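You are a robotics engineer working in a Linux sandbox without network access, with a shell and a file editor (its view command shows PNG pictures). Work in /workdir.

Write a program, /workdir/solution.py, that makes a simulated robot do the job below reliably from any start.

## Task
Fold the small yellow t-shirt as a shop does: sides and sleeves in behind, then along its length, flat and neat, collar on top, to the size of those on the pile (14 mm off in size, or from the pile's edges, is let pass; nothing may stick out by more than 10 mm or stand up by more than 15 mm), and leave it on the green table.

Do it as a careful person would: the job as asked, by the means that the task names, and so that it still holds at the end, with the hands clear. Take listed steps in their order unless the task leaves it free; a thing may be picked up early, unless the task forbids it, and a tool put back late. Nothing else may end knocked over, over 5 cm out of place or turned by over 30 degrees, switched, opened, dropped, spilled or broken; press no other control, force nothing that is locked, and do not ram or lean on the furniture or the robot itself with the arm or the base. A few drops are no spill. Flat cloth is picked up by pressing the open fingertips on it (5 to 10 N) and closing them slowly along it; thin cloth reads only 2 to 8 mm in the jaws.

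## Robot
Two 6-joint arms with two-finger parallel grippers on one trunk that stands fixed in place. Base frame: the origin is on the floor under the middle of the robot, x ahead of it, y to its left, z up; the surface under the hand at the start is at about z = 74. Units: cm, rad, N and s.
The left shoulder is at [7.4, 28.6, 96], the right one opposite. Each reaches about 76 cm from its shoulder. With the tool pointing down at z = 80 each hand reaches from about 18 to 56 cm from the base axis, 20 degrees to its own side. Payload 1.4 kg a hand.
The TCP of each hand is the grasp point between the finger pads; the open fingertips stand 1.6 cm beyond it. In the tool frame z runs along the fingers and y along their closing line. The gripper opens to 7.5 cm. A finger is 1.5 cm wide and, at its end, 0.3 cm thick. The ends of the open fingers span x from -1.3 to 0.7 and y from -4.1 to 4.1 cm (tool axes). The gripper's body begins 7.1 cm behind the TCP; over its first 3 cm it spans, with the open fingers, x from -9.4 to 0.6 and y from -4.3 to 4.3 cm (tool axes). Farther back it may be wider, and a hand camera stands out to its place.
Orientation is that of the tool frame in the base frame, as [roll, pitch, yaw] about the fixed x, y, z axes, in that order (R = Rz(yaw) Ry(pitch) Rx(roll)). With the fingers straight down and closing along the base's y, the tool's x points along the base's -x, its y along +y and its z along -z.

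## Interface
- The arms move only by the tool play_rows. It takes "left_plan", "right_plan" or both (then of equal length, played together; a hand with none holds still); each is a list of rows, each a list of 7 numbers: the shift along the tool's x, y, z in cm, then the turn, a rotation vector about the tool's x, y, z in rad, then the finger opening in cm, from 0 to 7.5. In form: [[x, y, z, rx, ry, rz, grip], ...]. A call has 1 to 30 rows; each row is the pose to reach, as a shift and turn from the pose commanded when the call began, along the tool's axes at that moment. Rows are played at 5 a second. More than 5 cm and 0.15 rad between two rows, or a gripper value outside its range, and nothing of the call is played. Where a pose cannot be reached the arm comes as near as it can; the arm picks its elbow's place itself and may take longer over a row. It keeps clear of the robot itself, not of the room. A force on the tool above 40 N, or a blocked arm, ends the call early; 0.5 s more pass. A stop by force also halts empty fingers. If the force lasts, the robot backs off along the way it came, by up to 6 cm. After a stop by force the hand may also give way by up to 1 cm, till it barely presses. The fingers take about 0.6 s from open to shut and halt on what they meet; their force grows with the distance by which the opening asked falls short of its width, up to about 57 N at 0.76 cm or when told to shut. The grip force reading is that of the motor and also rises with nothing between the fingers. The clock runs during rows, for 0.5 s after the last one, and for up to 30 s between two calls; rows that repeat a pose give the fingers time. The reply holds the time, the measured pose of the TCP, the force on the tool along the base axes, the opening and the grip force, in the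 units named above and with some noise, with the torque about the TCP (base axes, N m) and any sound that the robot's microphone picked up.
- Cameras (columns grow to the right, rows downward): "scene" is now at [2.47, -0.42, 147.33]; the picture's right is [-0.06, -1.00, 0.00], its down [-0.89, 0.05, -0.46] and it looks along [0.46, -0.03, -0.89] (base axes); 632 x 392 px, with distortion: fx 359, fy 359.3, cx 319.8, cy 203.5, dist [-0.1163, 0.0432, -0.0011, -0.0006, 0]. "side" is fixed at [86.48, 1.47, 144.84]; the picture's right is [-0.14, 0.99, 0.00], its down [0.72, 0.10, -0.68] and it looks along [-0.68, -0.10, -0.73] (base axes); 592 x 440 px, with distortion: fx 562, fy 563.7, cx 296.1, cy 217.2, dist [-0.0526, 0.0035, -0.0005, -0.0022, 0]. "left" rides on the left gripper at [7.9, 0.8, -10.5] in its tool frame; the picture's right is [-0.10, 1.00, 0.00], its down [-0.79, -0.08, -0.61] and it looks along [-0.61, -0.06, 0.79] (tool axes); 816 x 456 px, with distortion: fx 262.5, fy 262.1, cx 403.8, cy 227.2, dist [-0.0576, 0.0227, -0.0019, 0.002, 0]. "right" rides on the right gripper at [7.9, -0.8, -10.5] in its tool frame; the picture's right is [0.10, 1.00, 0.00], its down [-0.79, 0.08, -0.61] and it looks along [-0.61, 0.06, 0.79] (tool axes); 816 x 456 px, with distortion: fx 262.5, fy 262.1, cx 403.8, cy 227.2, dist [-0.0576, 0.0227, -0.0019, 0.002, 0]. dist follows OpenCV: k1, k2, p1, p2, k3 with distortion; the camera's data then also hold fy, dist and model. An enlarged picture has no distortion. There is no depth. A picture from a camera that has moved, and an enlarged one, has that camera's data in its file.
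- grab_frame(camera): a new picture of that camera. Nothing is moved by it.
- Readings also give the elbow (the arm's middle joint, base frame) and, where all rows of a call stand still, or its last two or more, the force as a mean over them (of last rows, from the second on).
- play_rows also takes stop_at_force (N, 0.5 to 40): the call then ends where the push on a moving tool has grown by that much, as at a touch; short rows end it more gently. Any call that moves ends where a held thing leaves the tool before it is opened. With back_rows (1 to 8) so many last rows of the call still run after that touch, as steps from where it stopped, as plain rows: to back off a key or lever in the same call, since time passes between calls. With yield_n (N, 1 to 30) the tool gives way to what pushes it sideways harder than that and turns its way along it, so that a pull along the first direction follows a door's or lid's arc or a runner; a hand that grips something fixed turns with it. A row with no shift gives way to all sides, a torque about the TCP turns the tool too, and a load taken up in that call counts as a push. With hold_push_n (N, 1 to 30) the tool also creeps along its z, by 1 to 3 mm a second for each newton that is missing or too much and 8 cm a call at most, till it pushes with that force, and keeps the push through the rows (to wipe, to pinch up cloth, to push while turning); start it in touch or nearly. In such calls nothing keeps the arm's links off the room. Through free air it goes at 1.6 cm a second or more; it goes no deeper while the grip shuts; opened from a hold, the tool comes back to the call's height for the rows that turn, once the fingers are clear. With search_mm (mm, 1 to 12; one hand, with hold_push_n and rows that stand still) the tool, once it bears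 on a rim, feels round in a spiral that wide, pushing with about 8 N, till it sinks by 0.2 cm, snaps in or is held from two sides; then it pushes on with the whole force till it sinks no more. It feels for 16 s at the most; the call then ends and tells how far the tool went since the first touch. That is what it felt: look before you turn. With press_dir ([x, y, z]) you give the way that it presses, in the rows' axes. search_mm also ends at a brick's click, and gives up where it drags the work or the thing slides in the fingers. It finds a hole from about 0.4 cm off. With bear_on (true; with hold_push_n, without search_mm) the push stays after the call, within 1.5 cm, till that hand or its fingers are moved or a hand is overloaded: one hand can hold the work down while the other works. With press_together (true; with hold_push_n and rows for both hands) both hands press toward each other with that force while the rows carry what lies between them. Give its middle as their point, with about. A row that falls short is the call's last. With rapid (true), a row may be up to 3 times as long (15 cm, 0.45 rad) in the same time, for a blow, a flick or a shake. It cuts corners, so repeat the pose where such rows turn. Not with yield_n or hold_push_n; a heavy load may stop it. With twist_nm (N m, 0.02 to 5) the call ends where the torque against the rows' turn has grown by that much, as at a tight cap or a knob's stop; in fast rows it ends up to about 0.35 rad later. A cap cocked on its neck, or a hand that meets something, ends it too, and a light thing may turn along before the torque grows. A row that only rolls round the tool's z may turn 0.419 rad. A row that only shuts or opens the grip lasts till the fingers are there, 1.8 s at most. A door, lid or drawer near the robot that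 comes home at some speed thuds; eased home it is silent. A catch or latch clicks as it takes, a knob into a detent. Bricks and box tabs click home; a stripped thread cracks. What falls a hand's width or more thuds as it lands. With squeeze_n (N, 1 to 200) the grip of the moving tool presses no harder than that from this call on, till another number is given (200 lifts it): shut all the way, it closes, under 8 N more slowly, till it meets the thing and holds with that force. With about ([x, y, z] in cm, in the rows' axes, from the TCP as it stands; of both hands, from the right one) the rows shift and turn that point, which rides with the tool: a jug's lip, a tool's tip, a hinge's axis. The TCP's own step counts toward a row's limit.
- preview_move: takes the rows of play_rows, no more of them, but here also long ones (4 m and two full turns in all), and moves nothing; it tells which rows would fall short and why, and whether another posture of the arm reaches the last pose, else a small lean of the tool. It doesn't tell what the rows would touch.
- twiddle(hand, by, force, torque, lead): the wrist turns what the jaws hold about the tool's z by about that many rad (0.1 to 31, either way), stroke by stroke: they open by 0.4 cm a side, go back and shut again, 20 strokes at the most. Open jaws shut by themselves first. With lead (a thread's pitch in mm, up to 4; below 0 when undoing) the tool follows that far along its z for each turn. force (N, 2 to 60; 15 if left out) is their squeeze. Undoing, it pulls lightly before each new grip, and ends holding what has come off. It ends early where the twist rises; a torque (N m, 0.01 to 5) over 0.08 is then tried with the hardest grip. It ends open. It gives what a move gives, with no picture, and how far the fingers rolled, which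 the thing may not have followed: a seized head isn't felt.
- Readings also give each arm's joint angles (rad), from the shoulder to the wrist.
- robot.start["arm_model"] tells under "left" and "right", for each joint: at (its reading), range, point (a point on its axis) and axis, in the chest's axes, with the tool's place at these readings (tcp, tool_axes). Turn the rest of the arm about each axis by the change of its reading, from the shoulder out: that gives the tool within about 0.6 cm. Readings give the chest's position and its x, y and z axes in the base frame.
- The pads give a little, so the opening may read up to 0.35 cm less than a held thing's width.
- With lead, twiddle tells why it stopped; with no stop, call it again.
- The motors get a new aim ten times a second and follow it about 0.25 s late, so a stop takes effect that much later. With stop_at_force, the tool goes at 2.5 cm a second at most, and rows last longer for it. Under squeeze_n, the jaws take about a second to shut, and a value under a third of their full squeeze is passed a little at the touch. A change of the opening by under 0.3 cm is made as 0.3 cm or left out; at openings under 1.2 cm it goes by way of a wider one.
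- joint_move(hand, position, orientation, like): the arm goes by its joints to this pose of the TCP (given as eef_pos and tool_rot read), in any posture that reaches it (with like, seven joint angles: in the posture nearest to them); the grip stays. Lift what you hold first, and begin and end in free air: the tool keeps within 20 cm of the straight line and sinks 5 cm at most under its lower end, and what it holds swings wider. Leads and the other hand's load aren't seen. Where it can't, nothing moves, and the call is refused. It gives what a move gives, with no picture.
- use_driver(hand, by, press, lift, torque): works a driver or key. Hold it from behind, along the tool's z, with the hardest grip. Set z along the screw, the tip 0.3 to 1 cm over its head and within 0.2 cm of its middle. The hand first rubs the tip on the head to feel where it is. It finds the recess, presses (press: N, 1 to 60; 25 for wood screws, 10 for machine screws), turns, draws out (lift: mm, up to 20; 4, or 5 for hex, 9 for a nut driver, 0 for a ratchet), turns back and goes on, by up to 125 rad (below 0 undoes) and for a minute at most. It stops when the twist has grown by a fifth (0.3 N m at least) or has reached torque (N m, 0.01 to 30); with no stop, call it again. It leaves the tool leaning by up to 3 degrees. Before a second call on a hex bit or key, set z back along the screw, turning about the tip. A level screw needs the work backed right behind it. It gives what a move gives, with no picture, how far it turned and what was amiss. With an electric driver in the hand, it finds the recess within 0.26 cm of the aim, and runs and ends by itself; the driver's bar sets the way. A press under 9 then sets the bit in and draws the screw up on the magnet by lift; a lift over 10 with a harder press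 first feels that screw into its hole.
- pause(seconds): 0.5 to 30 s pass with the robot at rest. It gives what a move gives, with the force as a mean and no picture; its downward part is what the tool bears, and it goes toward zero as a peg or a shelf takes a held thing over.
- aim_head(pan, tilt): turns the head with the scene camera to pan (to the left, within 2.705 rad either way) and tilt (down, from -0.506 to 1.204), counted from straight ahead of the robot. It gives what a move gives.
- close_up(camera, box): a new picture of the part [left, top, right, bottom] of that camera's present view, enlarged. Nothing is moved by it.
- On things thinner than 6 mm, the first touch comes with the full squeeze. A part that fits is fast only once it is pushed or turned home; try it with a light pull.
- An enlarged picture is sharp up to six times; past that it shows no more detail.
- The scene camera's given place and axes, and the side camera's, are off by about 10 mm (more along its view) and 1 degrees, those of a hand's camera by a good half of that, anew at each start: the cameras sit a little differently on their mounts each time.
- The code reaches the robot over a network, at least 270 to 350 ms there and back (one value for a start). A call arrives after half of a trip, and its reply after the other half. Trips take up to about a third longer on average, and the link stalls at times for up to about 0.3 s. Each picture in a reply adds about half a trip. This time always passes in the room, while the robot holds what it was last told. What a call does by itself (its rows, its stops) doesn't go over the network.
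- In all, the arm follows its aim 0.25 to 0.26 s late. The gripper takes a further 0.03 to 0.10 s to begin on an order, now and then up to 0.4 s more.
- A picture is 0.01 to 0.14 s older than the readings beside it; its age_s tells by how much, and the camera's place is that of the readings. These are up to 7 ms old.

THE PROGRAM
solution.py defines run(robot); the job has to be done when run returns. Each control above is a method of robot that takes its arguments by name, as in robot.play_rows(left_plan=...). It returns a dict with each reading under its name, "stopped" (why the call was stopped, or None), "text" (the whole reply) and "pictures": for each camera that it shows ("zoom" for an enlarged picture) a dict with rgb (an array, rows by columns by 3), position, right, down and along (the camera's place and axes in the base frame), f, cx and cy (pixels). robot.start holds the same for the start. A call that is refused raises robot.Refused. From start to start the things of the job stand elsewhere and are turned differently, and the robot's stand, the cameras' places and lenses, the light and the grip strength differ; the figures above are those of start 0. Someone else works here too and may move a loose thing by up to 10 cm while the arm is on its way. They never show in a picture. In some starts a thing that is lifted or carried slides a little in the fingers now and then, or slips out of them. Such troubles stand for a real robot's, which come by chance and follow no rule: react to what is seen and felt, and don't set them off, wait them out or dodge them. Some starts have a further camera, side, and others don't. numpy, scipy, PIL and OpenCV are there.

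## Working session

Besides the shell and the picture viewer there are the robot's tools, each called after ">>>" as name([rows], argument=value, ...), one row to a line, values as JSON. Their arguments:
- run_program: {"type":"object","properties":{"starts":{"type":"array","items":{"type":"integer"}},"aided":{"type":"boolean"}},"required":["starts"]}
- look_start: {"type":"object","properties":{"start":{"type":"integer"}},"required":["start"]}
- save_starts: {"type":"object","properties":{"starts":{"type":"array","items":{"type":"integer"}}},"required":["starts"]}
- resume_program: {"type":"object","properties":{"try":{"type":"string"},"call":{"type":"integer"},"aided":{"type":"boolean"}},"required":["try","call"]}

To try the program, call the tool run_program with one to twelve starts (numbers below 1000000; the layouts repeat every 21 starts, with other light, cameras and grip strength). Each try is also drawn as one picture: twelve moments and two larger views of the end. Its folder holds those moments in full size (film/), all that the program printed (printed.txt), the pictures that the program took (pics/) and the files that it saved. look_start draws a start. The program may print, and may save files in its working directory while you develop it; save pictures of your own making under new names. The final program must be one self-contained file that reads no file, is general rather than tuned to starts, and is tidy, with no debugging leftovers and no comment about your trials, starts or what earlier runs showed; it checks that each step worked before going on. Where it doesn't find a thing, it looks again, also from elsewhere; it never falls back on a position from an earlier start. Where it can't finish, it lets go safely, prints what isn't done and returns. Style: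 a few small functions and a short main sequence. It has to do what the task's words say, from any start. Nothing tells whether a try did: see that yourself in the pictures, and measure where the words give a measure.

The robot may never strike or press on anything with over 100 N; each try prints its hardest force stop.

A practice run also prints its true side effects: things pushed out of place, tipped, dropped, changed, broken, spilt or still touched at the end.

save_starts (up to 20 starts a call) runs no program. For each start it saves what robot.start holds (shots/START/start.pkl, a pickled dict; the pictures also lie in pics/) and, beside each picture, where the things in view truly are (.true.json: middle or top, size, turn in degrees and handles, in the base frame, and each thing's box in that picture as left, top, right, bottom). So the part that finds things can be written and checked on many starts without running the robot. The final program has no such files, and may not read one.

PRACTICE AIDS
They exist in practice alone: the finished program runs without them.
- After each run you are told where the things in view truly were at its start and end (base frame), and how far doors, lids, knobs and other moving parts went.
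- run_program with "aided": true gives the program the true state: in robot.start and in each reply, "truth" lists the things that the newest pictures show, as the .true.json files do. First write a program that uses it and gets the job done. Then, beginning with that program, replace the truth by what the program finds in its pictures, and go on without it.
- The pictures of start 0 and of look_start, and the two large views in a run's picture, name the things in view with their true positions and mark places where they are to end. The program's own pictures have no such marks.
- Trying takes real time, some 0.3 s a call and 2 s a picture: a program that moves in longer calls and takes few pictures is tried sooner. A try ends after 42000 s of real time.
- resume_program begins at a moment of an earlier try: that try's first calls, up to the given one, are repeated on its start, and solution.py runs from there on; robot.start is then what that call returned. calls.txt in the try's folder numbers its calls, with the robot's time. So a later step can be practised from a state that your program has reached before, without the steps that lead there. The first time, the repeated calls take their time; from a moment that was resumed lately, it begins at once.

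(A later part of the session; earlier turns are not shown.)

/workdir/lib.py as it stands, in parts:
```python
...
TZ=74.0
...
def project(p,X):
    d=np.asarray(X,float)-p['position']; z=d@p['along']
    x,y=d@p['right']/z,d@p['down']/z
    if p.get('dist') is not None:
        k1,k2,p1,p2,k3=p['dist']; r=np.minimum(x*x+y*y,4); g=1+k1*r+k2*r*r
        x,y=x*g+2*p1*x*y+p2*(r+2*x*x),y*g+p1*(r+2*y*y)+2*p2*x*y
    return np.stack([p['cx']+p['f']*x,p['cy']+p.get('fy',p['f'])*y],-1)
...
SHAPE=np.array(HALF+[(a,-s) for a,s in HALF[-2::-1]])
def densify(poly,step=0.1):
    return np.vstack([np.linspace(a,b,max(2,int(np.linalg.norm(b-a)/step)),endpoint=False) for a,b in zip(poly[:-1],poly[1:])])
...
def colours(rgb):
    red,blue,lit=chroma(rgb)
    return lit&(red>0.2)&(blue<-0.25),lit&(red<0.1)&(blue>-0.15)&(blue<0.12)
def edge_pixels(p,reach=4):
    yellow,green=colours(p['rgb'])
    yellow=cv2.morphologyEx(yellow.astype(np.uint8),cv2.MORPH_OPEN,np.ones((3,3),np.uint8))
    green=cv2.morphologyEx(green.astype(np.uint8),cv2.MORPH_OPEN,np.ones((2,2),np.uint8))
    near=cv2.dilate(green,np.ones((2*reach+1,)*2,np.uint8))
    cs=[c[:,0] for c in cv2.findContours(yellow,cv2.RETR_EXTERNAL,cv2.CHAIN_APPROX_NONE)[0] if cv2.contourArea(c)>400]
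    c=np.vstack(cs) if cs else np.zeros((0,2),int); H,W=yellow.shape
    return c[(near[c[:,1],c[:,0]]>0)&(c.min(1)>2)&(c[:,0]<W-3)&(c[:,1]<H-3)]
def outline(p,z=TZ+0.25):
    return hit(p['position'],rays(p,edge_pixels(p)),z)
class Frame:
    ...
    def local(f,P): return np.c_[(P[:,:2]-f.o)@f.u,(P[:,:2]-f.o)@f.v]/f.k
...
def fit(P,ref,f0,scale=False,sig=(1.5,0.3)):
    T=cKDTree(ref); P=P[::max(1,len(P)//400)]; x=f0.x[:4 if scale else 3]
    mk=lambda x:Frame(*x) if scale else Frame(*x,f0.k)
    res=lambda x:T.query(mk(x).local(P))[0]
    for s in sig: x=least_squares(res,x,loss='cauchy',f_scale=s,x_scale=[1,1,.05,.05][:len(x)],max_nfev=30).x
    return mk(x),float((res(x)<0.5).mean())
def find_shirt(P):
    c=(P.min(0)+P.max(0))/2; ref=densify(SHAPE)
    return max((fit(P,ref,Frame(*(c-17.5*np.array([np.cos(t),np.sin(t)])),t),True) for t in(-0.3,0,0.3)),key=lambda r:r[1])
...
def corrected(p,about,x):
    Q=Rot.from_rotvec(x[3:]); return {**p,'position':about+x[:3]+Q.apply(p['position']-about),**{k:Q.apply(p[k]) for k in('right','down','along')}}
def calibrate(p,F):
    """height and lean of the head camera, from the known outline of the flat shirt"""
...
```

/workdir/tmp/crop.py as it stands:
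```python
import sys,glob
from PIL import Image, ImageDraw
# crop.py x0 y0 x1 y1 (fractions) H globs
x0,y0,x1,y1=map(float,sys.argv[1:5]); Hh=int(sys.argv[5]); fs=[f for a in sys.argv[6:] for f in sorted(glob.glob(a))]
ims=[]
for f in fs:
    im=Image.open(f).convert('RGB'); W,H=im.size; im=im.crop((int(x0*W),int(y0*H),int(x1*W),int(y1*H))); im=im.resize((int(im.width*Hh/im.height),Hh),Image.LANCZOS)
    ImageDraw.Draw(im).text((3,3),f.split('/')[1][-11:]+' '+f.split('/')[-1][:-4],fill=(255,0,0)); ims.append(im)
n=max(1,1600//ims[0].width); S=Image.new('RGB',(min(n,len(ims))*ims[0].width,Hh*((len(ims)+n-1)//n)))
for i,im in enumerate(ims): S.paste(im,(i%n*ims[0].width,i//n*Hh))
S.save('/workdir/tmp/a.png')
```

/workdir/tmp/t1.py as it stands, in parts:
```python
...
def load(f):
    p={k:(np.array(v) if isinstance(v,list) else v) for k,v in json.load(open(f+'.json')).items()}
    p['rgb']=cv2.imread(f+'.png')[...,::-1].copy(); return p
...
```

>>> run_program(starts=[37,58,79,100,121,142,163,184,205,226,247,268], aided=true)

```text
start 37: the program ran to its end; ended at 41 s after 30 calls; force stops 0; side effects: none; picture: runs/012_start37/film.png
truly, at the start (base frame, cm): green table top [64.0, -20.0, 74.0], turned -90.0 degrees; small yellow t-shirt middle [50.0, -11.8, 74.2], its own corners (two of the hem, then the upper outer ends) [[31.6, -25.1, 74.2], [31.9, 1.9, 74.5], [59.0, 9.0, 74.3], [58.5, -32.8, 74.3]], the middle of its top edge [66.0, -12.0, 74.2], 100% lying open
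truly, at the end (base frame, cm): green table top [64.0, -20.0, 74.0], turned -90.0 degrees; small yellow t-shirt middle [50.0, -10.1, 74.5], its own corners (two of the hem, then the upper outer ends) [[31.9, -18.7, 74.7], [32.1, 1.5, 74.4], [59.1, 8.7, 74.3], [57.8, -9.6, 76.4]], the middle of its top edge [66.0, -12.3, 74.2], 83% lying open; folded teal t-shirt middle [49.3, -50.8, 77.0], turned -101.0 degrees; folded white t-shirt middle [49.9, -52.6, 75.0], turned -104.0 degrees

start 58: the program ran to its end; ended at 44 s after 30 calls; force stops 0; side effects: none; picture: runs/012_start58/film.png
truly, at the start (base frame, cm): green table top [64.0, -20.0, 74.0], turned -90.0 degrees; small yellow t-shirt middle [50.0, -11.8, 74.2], its own corners (two of the hem, then the upper outer ends) [[31.6, -25.1, 74.2], [31.9, 1.9, 74.5], [59.0, 9.0, 74.3], [58.5, -32.8, 74.3]], the middle of its top edge [66.0, -12.0, 74.2], 100% lying open
truly, at the end (base frame, cm): green table top [64.0, -20.0, 74.0], turned -90.0 degrees; small yellow t-shirt middle [50.2, -10.4, 74.5], its own corners (two of the hem, then the upper outer ends) [[32.1, -19.1, 74.7], [32.2, 1.3, 74.4], [59.1, 8.5, 74.3], [59.1, -11.1, 76.7]], the middle of its top edge [66.0, -12.5, 74.2], 83% lying open; folded teal t-shirt middle [49.3, -50.8, 77.0], turned -101.0 degrees; folded white t-shirt middle [49.9, -52.6, 75.0], turned -104.0 degrees

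start 79: the program ran to its end; ended at 42 s after 26 calls; force stops 0; side effects: none; picture: runs/012_start79/film.png
truly, at the start (base frame, cm): green table top [64.0, -20.0, 74.0], turned -90.0 degrees; small yellow t-shirt middle [50.0, -11.8, 74.2], its own corners (two of the hem, then the upper outer ends) [[31.6, -25.1, 74.2], [31.9, 1.9, 74.5], [59.0, 9.0, 74.3], [58.5, -32.8, 74.3]], the middle of its top edge [66.0, -12.0, 74.2], 100% lying open
truly, at the end (base frame, cm): green table top [64.0, -20.0, 74.0], turned -90.0 degrees; small yellow t-shirt middle [49.9, -10.2, 74.5], its own corners (two of the hem, then the upper outer ends) [[31.4, -21.0, 75.6], [32.0, 1.6, 74.4], [59.1, 8.8, 74.3], [58.7, -12.0, 75.8]], the middle of its top edge [66.0, -12.2, 74.2], 85% lying open; folded teal t-shirt middle [49.3, -50.8, 77.0], turned -101.0 degrees; folded white t-shirt middle [49.9, -52.6, 75.0], turned -104.0 degrees

start 100: the program ran to its end; ended at 41 s after 26 calls; force stops 0; side effects: none; picture: runs/012_start100/film.png
truly, at the start (base frame, cm): green table top [64.0, -20.0, 74.0], turned -90.0 degrees; small yellow t-shirt middle [50.0, -11.8, 74.2], its own corners (two of the hem, then the upper outer ends) [[31.6, -25.1, 74.2], [31.9, 1.9, 74.5], [59.0, 9.0, 74.3], [58.5, -32.8, 74.3]], the middle of its top edge [66.0, -12.0, 74.2], 100% lying open
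truly, at the end (base frame, cm): green table top [64.0, -20.0, 74.0], turned -90.0 degrees; small yellow t-shirt middle [49.8, -10.3, 74.4], its own corners (two of the hem, then the upper outer ends) [[31.4, -21.3, 75.7], [32.0, 1.8, 74.4], [59.1, 8.9, 74.3], [55.4, -10.5, 76.5]], the middle of its top edge [65.9, -12.2, 74.2], 88% lying open; folded teal t-shirt middle [49.3, -50.8, 77.0], turned -101.0 degrees; folded white t-shirt middle [49.9, -52.6, 75.0], turned -104.0 degrees

start 121: the program ran to its end; ended at 37 s after 26 calls; force stops 0; side effects: none; picture: runs/012_start121/film.png
truly, at the start (base frame, cm): green table top [64.0, -20.0, 74.0], turned -90.0 degrees; small yellow t-shirt middle [50.0, -11.8, 74.2], its own corners (two of the hem, then the upper outer ends) [[31.6, -25.1, 74.2], [31.9, 1.9, 74.5], [59.0, 9.0, 74.3], [58.5, -32.8, 74.3]], the middle of its top edge [66.0, -12.0, 74.2], 100% lying open
truly, at the end (base frame, cm): green table top [64.0, -20.0, 74.0], turned -90.0 degrees; small yellow t-shirt middle [50.1, -10.9, 74.4], its own corners (two of the hem, then the upper outer ends) [[31.5, -20.8, 75.6], [32.4, 1.4, 74.4], [59.4, 8.1, 74.2], [57.6, -10.9, 75.3]], the middle of its top edge [66.1, -13.0, 74.2], 86% lying open; folded teal t-shirt middle [49.3, -50.8, 77.0], turned -101.0 degrees; folded white t-shirt middle [49.9, -52.6, 75.0], turned -104.0 degrees

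start 142: the program ran to its end; ended at 38 s after 26 calls; force stops 0; side effects: none; picture: runs/012_start142/film.png
truly, at the start (base frame, cm): green table top [64.0, -20.0, 74.0], turned -90.0 degrees; small yellow t-shirt middle [50.0, -11.8, 74.2], its own corners (two of the hem, then the upper outer ends) [[31.6, -25.1, 74.2], [31.9, 1.9, 74.5], [59.0, 9.0, 74.3], [58.5, -32.8, 74.3]], the middle of its top edge [66.0, -12.0, 74.2], 100% lying open
truly, at the end (base frame, cm): green table top [64.0, -20.0, 74.0], turned -90.0 degrees; small yellow t-shirt middle [50.0, -11.0, 74.4], its own corners (two of the hem, then the upper outer ends) [[31.6, -22.0, 75.8], [32.4, 1.3, 74.4], [59.3, 8.1, 74.2], [56.0, -10.3, 75.5]], the middle of its top edge [66.1, -13.0, 74.2], 87% lying open; folded teal t-shirt middle [49.3, -50.8, 77.0], turned -101.0 degrees; folded white t-shirt middle [49.9, -52.6, 75.0], turned -104.0 degrees

start 163: the program ran to its end; ended at 38 s after 26 calls; force stops 0; side effects: none; picture: runs/012_start163/film.png
truly, at the start (base frame, cm): green table top [64.0, -20.0, 74.0], turned -90.0 degrees; small yellow t-shirt middle [50.0, -11.8, 74.2], its own corners (two of the hem, then the upper outer ends) [[31.6, -25.1, 74.2], [31.9, 1.9, 74.5], [59.0, 9.0, 74.3], [58.5, -32.8, 74.3]], the middle of its top edge [66.0, -12.0, 74.2], 100% lying open
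truly, at the end (base frame, cm): green table top [64.0, -20.0, 74.0], turned -90.0 degrees; small yellow t-shirt middle [50.2, -10.7, 74.4], its own corners (two of the hem, then the upper outer ends) [[31.6, -19.6, 74.8], [32.5, 1.2, 74.4], [59.4, 8.0, 74.2], [57.4, -10.4, 76.1]], the middle of its top edge [66.1, -13.1, 74.2], 84% lying open; folded teal t-shirt middle [49.3, -50.8, 77.0], turned -101.0 degrees; folded white t-shirt middle [49.9, -52.6, 75.0], turned -104.0 degrees

start 184: the program ran to its end; ended at 39 s after 26 calls; force stops 0; side effects: none; picture: runs/012_start184/film.png
truly, at the start (base frame, cm): green table top [64.0, -20.0, 74.0], turned -90.0 degrees; small yellow t-shirt middle [50.0, -11.8, 74.2], its own corners (two of the hem, then the upper outer ends) [[31.6, -25.1, 74.2], [31.9, 1.9, 74.5], [59.0, 9.0, 74.3], [58.5, -32.8, 74.3]], the middle of its top edge [66.0, -12.0, 74.2], 100% lying open
truly, at the end (base frame, cm): green table top [64.0, -20.0, 74.0], turned -90.0 degrees; small yellow t-shirt middle [50.2, -10.7, 74.4], its own corners (two of the hem, then the upper outer ends) [[31.7, -19.6, 74.6], [32.5, 1.3, 74.4], [59.4, 8.0, 74.2], [58.3, -10.5, 75.9]], the middle of its top edge [66.2, -13.1, 74.2], 84% lying open; folded teal t-shirt middle [49.3, -50.8, 77.0], turned -101.0 degrees; folded white t-shirt middle [49.9, -52.6, 75.0], turned -104.0 degrees

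start 205: the program ran to its end; ended at 38 s after 26 calls; force stops 0; side effects: none; picture: runs/012_start205/film.png
truly, at the start (base frame, cm): green table top [64.0, -20.0, 74.0], turned -90.0 degrees; small yellow t-shirt middle [50.0, -11.8, 74.2], its own corners (two of the hem, then the upper outer ends) [[31.6, -25.1, 74.2], [31.9, 1.9, 74.5], [59.0, 9.0, 74.3], [58.5, -32.8, 74.3]], the middle of its top edge [66.0, -12.0, 74.2], 100% lying open
truly, at the end (base frame, cm): green table top [64.0, -20.0, 74.0], turned -90.0 degrees; small yellow t-shirt middle [49.9, -10.2, 74.4], its own corners (two of the hem, then the upper outer ends) [[31.5, -20.5, 75.6], [32.0, 1.7, 74.4], [59.0, 8.9, 74.3], [56.7, -10.1, 75.9]], the middle of its top edge [66.0, -12.1, 74.2], 88% lying open; folded teal t-shirt middle [49.3, -50.8, 77.0], turned -101.0 degrees; folded white t-shirt middle [49.9, -52.6, 75.0], turned -104.0 degrees

start 226: the program ran to its end; ended at 43 s after 30 calls; force stops 0; side effects: none; picture: runs/012_start226/film.png
truly, at the start (base frame, cm): green table top [64.0, -20.0, 74.0], turned -90.0 degrees; small yellow t-shirt middle [50.0, -11.8, 74.2], its own corners (two of the hem, then the upper outer ends) [[31.6, -25.1, 74.2], [31.9, 1.9, 74.5], [59.0, 9.0, 74.3], [58.5, -32.8, 74.3]], the middle of its top edge [66.0, -12.0, 74.2], 100% lying open
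truly, at the end (base frame, cm): green table top [64.0, -20.0, 74.0], turned -90.0 degrees; small yellow t-shirt middle [50.1, -10.0, 74.4], its own corners (two of the hem, then the upper outer ends) [[31.7, -16.4, 75.3], [32.1, 1.5, 74.4], [59.2, 8.6, 74.2], [59.5, -10.5, 76.1]], the middle of its top edge [66.1, -12.5, 74.2], 82% lying open; folded teal t-shirt middle [49.3, -50.8, 77.0], turned -101.0 degrees; folded white t-shirt middle [49.9, -52.6, 75.0], turned -104.0 degrees

start 247: the program ran to its end; ended at 41 s after 27 calls; force stops 0; side effects: none; picture: runs/012_start247/film.png
truly, at the start (base frame, cm): green table top [64.0, -20.0, 74.0], turned -90.0 degrees; small yellow t-shirt middle [50.0, -11.8, 74.2], its own corners (two of the hem, then the upper outer ends) [[31.6, -25.1, 74.2], [31.9, 1.9, 74.5], [59.0, 9.0, 74.3], [58.5, -32.8, 74.3]], the middle of its top edge [66.0, -12.0, 74.2], 100% lying open
truly, at the end (base frame, cm): green table top [64.0, -20.0, 74.0], turned -90.0 degrees; small yellow t-shirt middle [50.9, -8.0, 74.6], its own corners (two of the hem, then the upper outer ends) [[35.6, -10.1, 74.5], [32.5, 1.5, 74.4], [59.5, 8.3, 74.2], [61.6, -4.5, 75.3]], the middle of its top edge [66.0, -12.1, 74.2], 66% lying open; folded teal t-shirt middle [49.3, -50.8, 77.0], turned -101.0 degrees; folded white t-shirt middle [49.9, -52.6, 75.0], turned -104.0 degrees

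start 268: the program ran to its end; ended at 42 s after 27 calls; force stops 0; side effects: none; picture: runs/012_start268/film.png
truly, at the start (base frame, cm): green table top [64.0, -20.0, 74.0], turned -90.0 degrees; small yellow t-shirt middle [50.0, -11.8, 74.2], its own corners (two of the hem, then the upper outer ends) [[31.6, -25.1, 74.2], [31.9, 1.9, 74.5], [59.0, 9.0, 74.3], [58.5, -32.8, 74.3]], the middle of its top edge [66.0, -12.0, 74.2], 100% lying open
truly, at the end (base frame, cm): green table top [64.0, -20.0, 74.0], turned -90.0 degrees; small yellow t-shirt middle [50.2, -10.5, 74.4], its own corners (two of the hem, then the upper outer ends) [[32.2, -20.9, 75.5], [32.0, 1.0, 74.4], [58.9, 8.9, 74.3], [57.4, -10.7, 76.0]], the middle of its top edge [66.2, -11.9, 74.2], 87% lying open; folded teal t-shirt middle [49.3, -50.8, 77.0], turned -101.0 degrees; folded white t-shirt middle [49.9, -52.6, 75.0], turned -104.0 degrees
```

```bash
cd /workdir; S="37 58 79 100 121 142 163 184 205 226 247 268"; for k in $S; do echo "$k top $(grep -h 'truth R ' runs/012_start$k/log.txt | sed 's/.*top_z.: \([0-9.]*\).*/\1/') $(grep -h -E 'HELD|DONE|!' runs/012_start$k/log.txt | cut -c1-60 | tr -s ' ' | tr '\n' '|')"; done; python3 tmp/crop.py .2 .12 .8 .85 320 $(for k in $S; do echo runs/012_start$k/v*_R.png; done); cp tmp/a.png tmp/b.png; python3 tmp/crop.py .1 .1 .9 .9 265 $(for k in $S; do echo runs/012_start$k/v*_R_sheld.png runs/012_start$k/v*_R_side.png; done); ls runs | grep 011
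```

```text
37 top 76.8  HELD -0.17 2.58 z 2.1 LINE [10.4 8. ] 1.0| HELD 0.76 1.52 z 1.5 LINE [8.71 7.12] 1.0| HELD 1.01 1.19 z 1.6 LINE None 1.0| DONE R [8.75 7.85]|
58 top 77.4  HELD -0.21 2.55 z 2.2 LINE [10.09 8.27] 1.0| HELD 0.51 1.45 z 1.4 LINE [8.68 7.35] 1.0| HELD 0.77 1.18 z 1.4 LINE [8.19 7.92] 1.0| DONE R [8.56 8.16]|
79 top 78.1  HELD -0.2 2.56 z 2.3 LINE None 1.0| DONE R [11.02 7.1 ]|
100 top 76.6  HELD -0.39 2.6 z 2.3 LINE None 1.0| DONE R [11.49 8.03]|
121 top 76.0  HELD -0.72 2.65 z 2.0 LINE None 1.0| DONE R [10.67 8.24]|
142 top 75.9  HELD -0.42 2.48 z 2.0 LINE None 1.0| DONE R [11.54 8.02]|
163 top 76.2  HELD -0.53 2.81 z 2.3 LINE None 1.0| DONE R [9.65 7.68]|
184 top 76.5  HELD -0.14 2.49 z 2.0 LINE None 1.0| DONE R [9.13 7.76]|
205 top 76.3  HELD -0.34 2.46 z 2.1 LINE None 1.0| DONE R [10.83 8.07]|
226 top 76.4  HELD -0.19 2.61 z 2.2 LINE [11.09 7.6 ] 1.0| HELD 1.31 1.43 z 1.5 LINE [8.43 7.71] 1.0| HELD 1.49 1.36 z 1.5 LINE [8.34 7.69] 1.0| DONE R [8.45 7.62]|
247 top 77.4  HELD 1.68 6.2 z 3.0 LINE None 0.05| DONE R [-3.93 28.38]|
268 top 76.7  HELD -0.24 2.6 z 2.2 LINE None 1.0| DONE R [10.65 8.49]|
```

View /workdir/tmp/b.png

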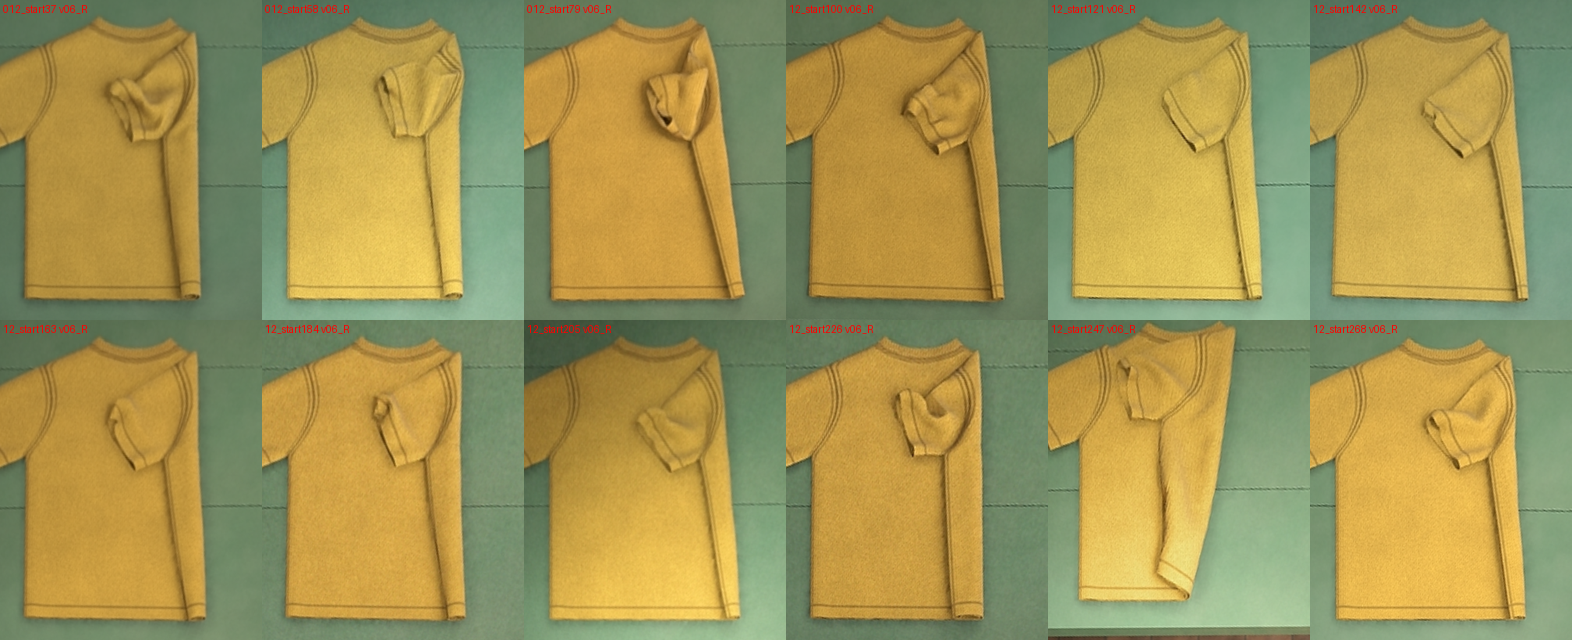

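View /workdir/tmp/a.png

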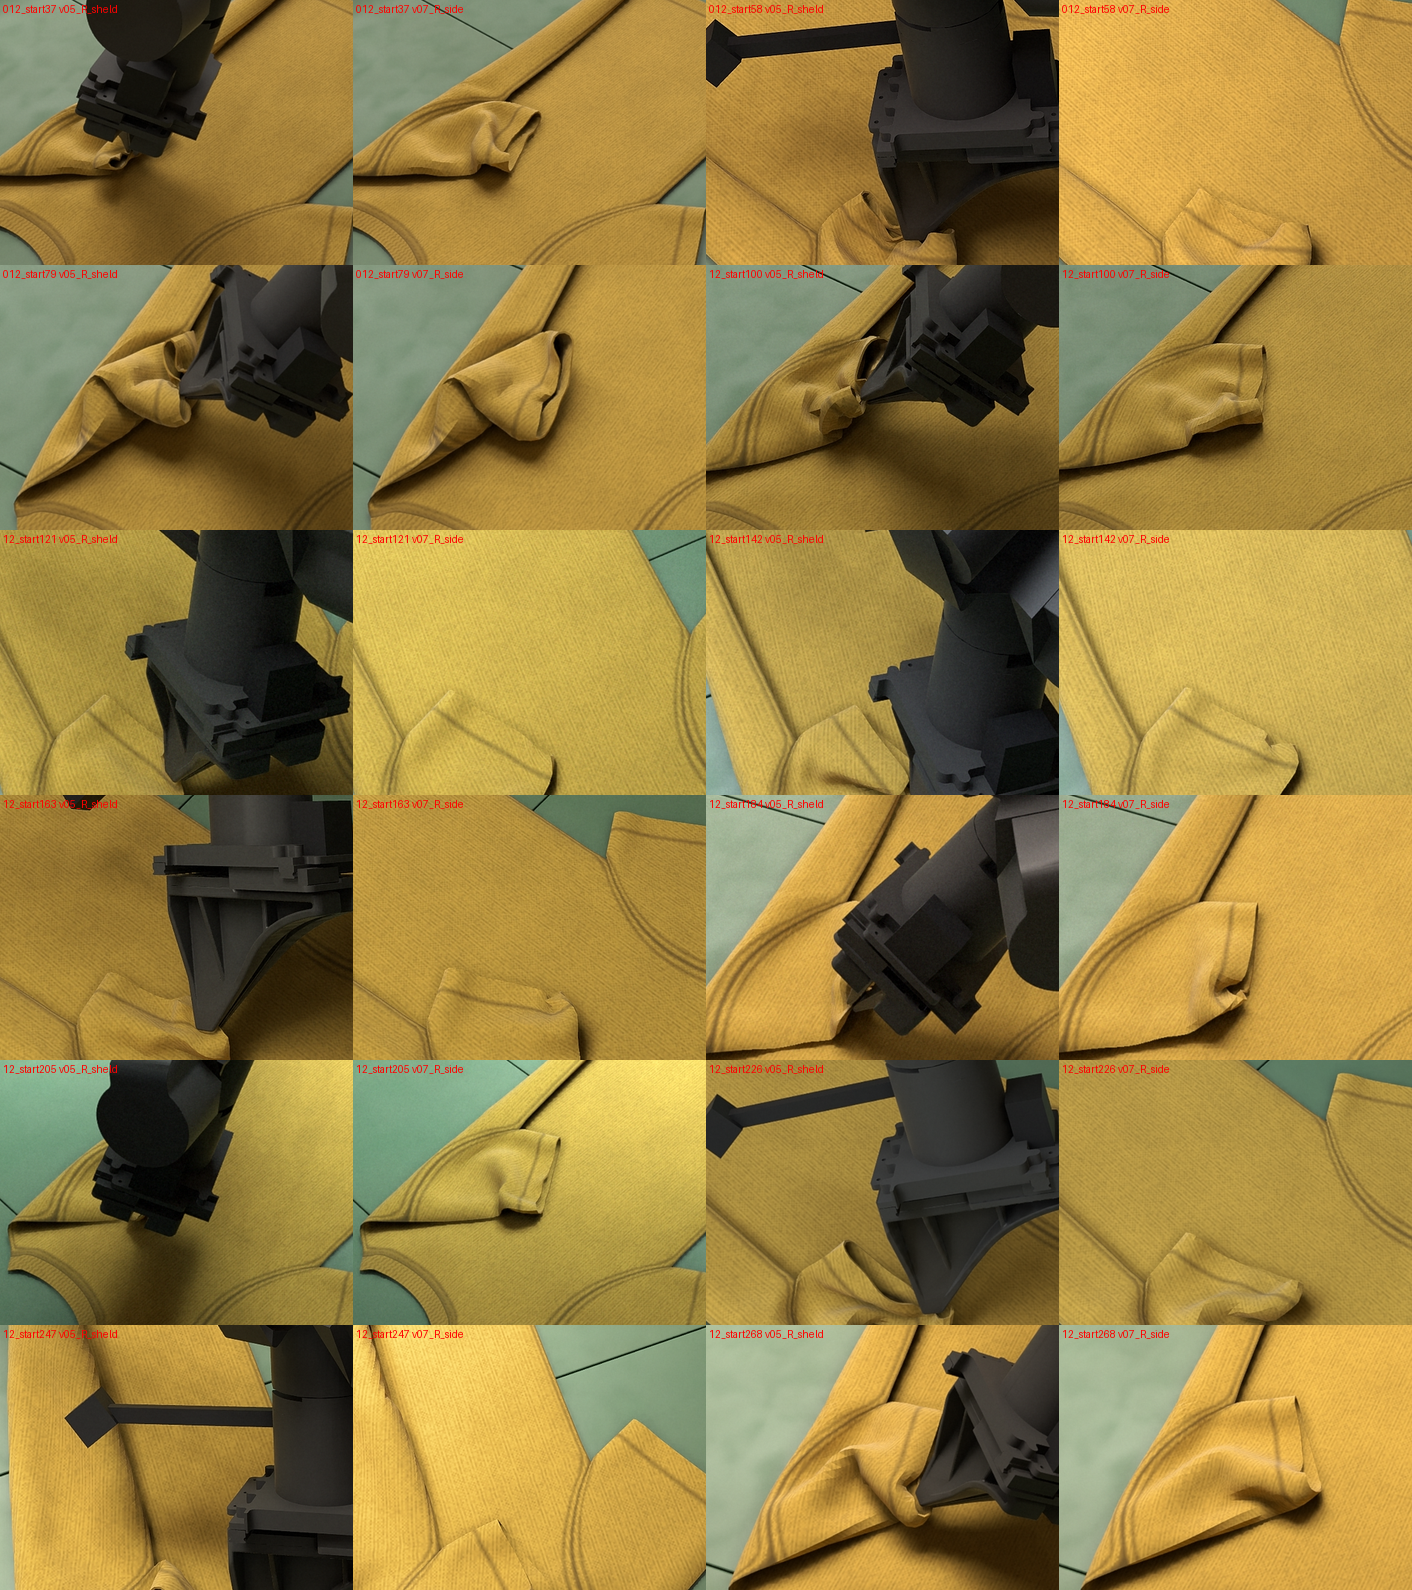

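```bash
cd /workdir && cat > tmp/t10.py <<'E'
import sys; sys.path.insert(0,'/workdir/tmp')
from t1 import *
import glob
ims=[]
for k in(79,121,142,184,205,247,226,268):
    zs=[f for f in sorted(glob.glob(f'/workdir/runs/012_start{k}/pics/*_zoom.png')) if load(f[:-4])['position'][0]<20]
    p=load(zs[2 if k!=247 else 1][:-4]); im=p['rgb'].copy()
    for u,v in edge_pixels(p): im[v-1:v+2,u-1:u+2]=(255,0,0)
    ims.append(cv2.resize(im,(400,340))); print(im.shape)
cv2.imwrite('/workdir/tmp/a.png',np.vstack([np.hstack(ims[:4]),np.hstack(ims[4:])])[...,::-1])
E
python3 tmp/t10.py; grep -E "PICK|shut" runs/012_start247/log.txt
```

```text
(389, 632, 3)
(389, 632, 3)
(389, 632, 3)
(389, 632, 3)
(389, 632, 3)
(389, 632, 3)
(389, 632, 3)
(389, 632, 3)
[24s/376] shut r tip [ 59.74 -30.47  74.34] F [-3.0, -1.8, 2.5] w 0.23 ff 55.5 
   PICK [ 25.84 -19.  ] shift [ 0.3  -3.13  0.36  0.  ] 0.16
```

View /workdir/tmp/a.png

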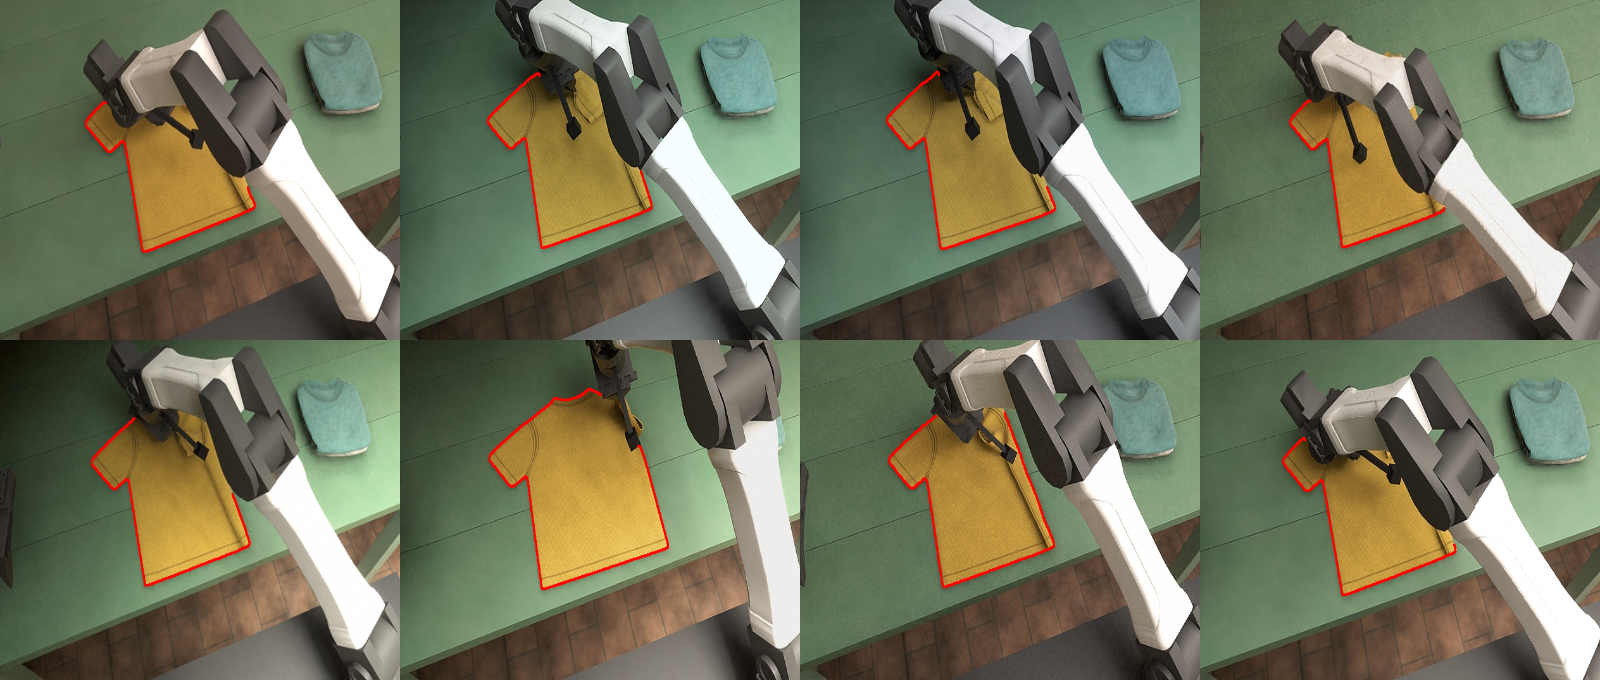

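```bash
cd /workdir && head -12 runs/012_start247/log.txt | cut -c1-170; cat > tmp/t10.py <<'E'
import sys; sys.path.insert(0,'/workdir/tmp')
from t1 import *
import lib; lib.log=print
import glob
zs=[f for f in sorted(glob.glob(f'/workdir/runs/012_start247/pics/*_zoom.png')) if load(f[:-4])['position'][0]<20]
z=load(zs[0][:-4]); F,q=find_shirt(outline(z,TZ+0.4)); fx=calibrate(z,F); ref=outline(corrected(z,*fx),TZ+.4); F,q=fit(ref,densify(SHAPE),Frame(*F.x[:3])); print(F.x,q,len(ref))
P=outline(corrected(load(zs[1][:-4]),*fx),TZ+.4); r=F.local(ref); r=r[r[:,1]>-5]; P=P[F.local(P)[:,1]>-5]
for sig in((1.5,),(1.5,.6),(1.5,.6,.25),(.8,.25)):
    G,q=fit(P,r,F,sig=sig); print(sig,G.x,q)
E
python3 tmp/t10.py
```

```text
[3s/10] go l tip [29.95 23.79 95.87] F [1.3, -0.3, 0.1] w 7.49 ff 0.0 
[3s/10] go r tip [ 17.97 -53.86  96.04] F [-0.1, 2.0, -0.8] w 7.49 ff 0.0 
   truth start {'corners': [[59.0, 9.0, 74.3], [31.9, 1.9, 74.5], [31.6, -25.1, 74.2], [58.5, -32.8, 74.3]], 'top_z': 74.9, 'own_corners': [[31.6, -25.1, 74.2], [31.9, 1.
   calib [ 0.02 -0.06 -0.11] [ 0.68 -0.44  0.37] 0.053 1.0
SURVEY [ 33.5  -11.84  -0.01   1.  ] 1.0 edge 31.4 pile -43.5
[9s/32] go r tip [ 45.54 -11.89  88.34] F [-3.6, -2.1, -0.9] w 7.49 ff 0.1 
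   tipv [-7.53  1.18 13.09]
   sight right at [ 47.37 -12.58  88.38] off [ 1.83 -0.69  0.03] turn [-0.7  0.8  4.2] q 0.65 n 226
FOLD -1 tilts 0.25 0.4 25.45 19.0 dip 2.2 high 0.6 yaw 0.53 lean 0.85 sweep 0
[12s/43] go r tip [59.25 -9.34 83.86] F [1.1, 0.9, -0.3] w 4.03 ff 0.0 
   sight right at [53.38 -9.56 85.44] off [-4.04 -0.91  1.62] turn [-2.6 -3.9  8.7] q 0.47 n 209
[16s/58] over r tip [ 57.88 -32.82  78.33] F [1.1, -0.4, 0.2] w 4.03 ff 0.1 
   calib [ 0.02 -0.06 -0.11] [ 0.68 -0.44  0.37] 0.053 1.0
[ 33.5  -11.84  -0.01   1.  ] 1.0 490
(1.5,) [ 33.63 -16.37   0.43   1.  ] 0.061855670103092786
(1.5, 0.6) [ 33.73 -15.2    0.36   1.  ] 0.15876288659793814
(1.5, 0.6, 0.25) [ 33.79 -14.97   0.35   1.  ] 0.16288659793814433
(0.8, 0.25) [ 33.79 -14.89   0.33   1.  ] 0.1711340206185567
```

```bash
cd /workdir && cat >> tmp/t10.py <<'E'
ims=[]
for f in zs[:2]:
    p=load(f[:-4]); im=p['rgb'].copy(); y,g=colours(im)
    for u,v in edge_pixels(p): im[v-1:v+2,u-1:u+2]=(255,0,0)
    ims.append(np.hstack([im,np.dstack([y*255,g*255,g*0]).astype(np.uint8)])); print(im.shape)
cv2.imwrite('/workdir/tmp/a.png',np.vstack([cv2.resize(i,(1100,340)) for i in ims])[...,::-1])
E
python3 tmp/t10.py | tail -2
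```

```text
(389, 632, 3)
(389, 632, 3)
```

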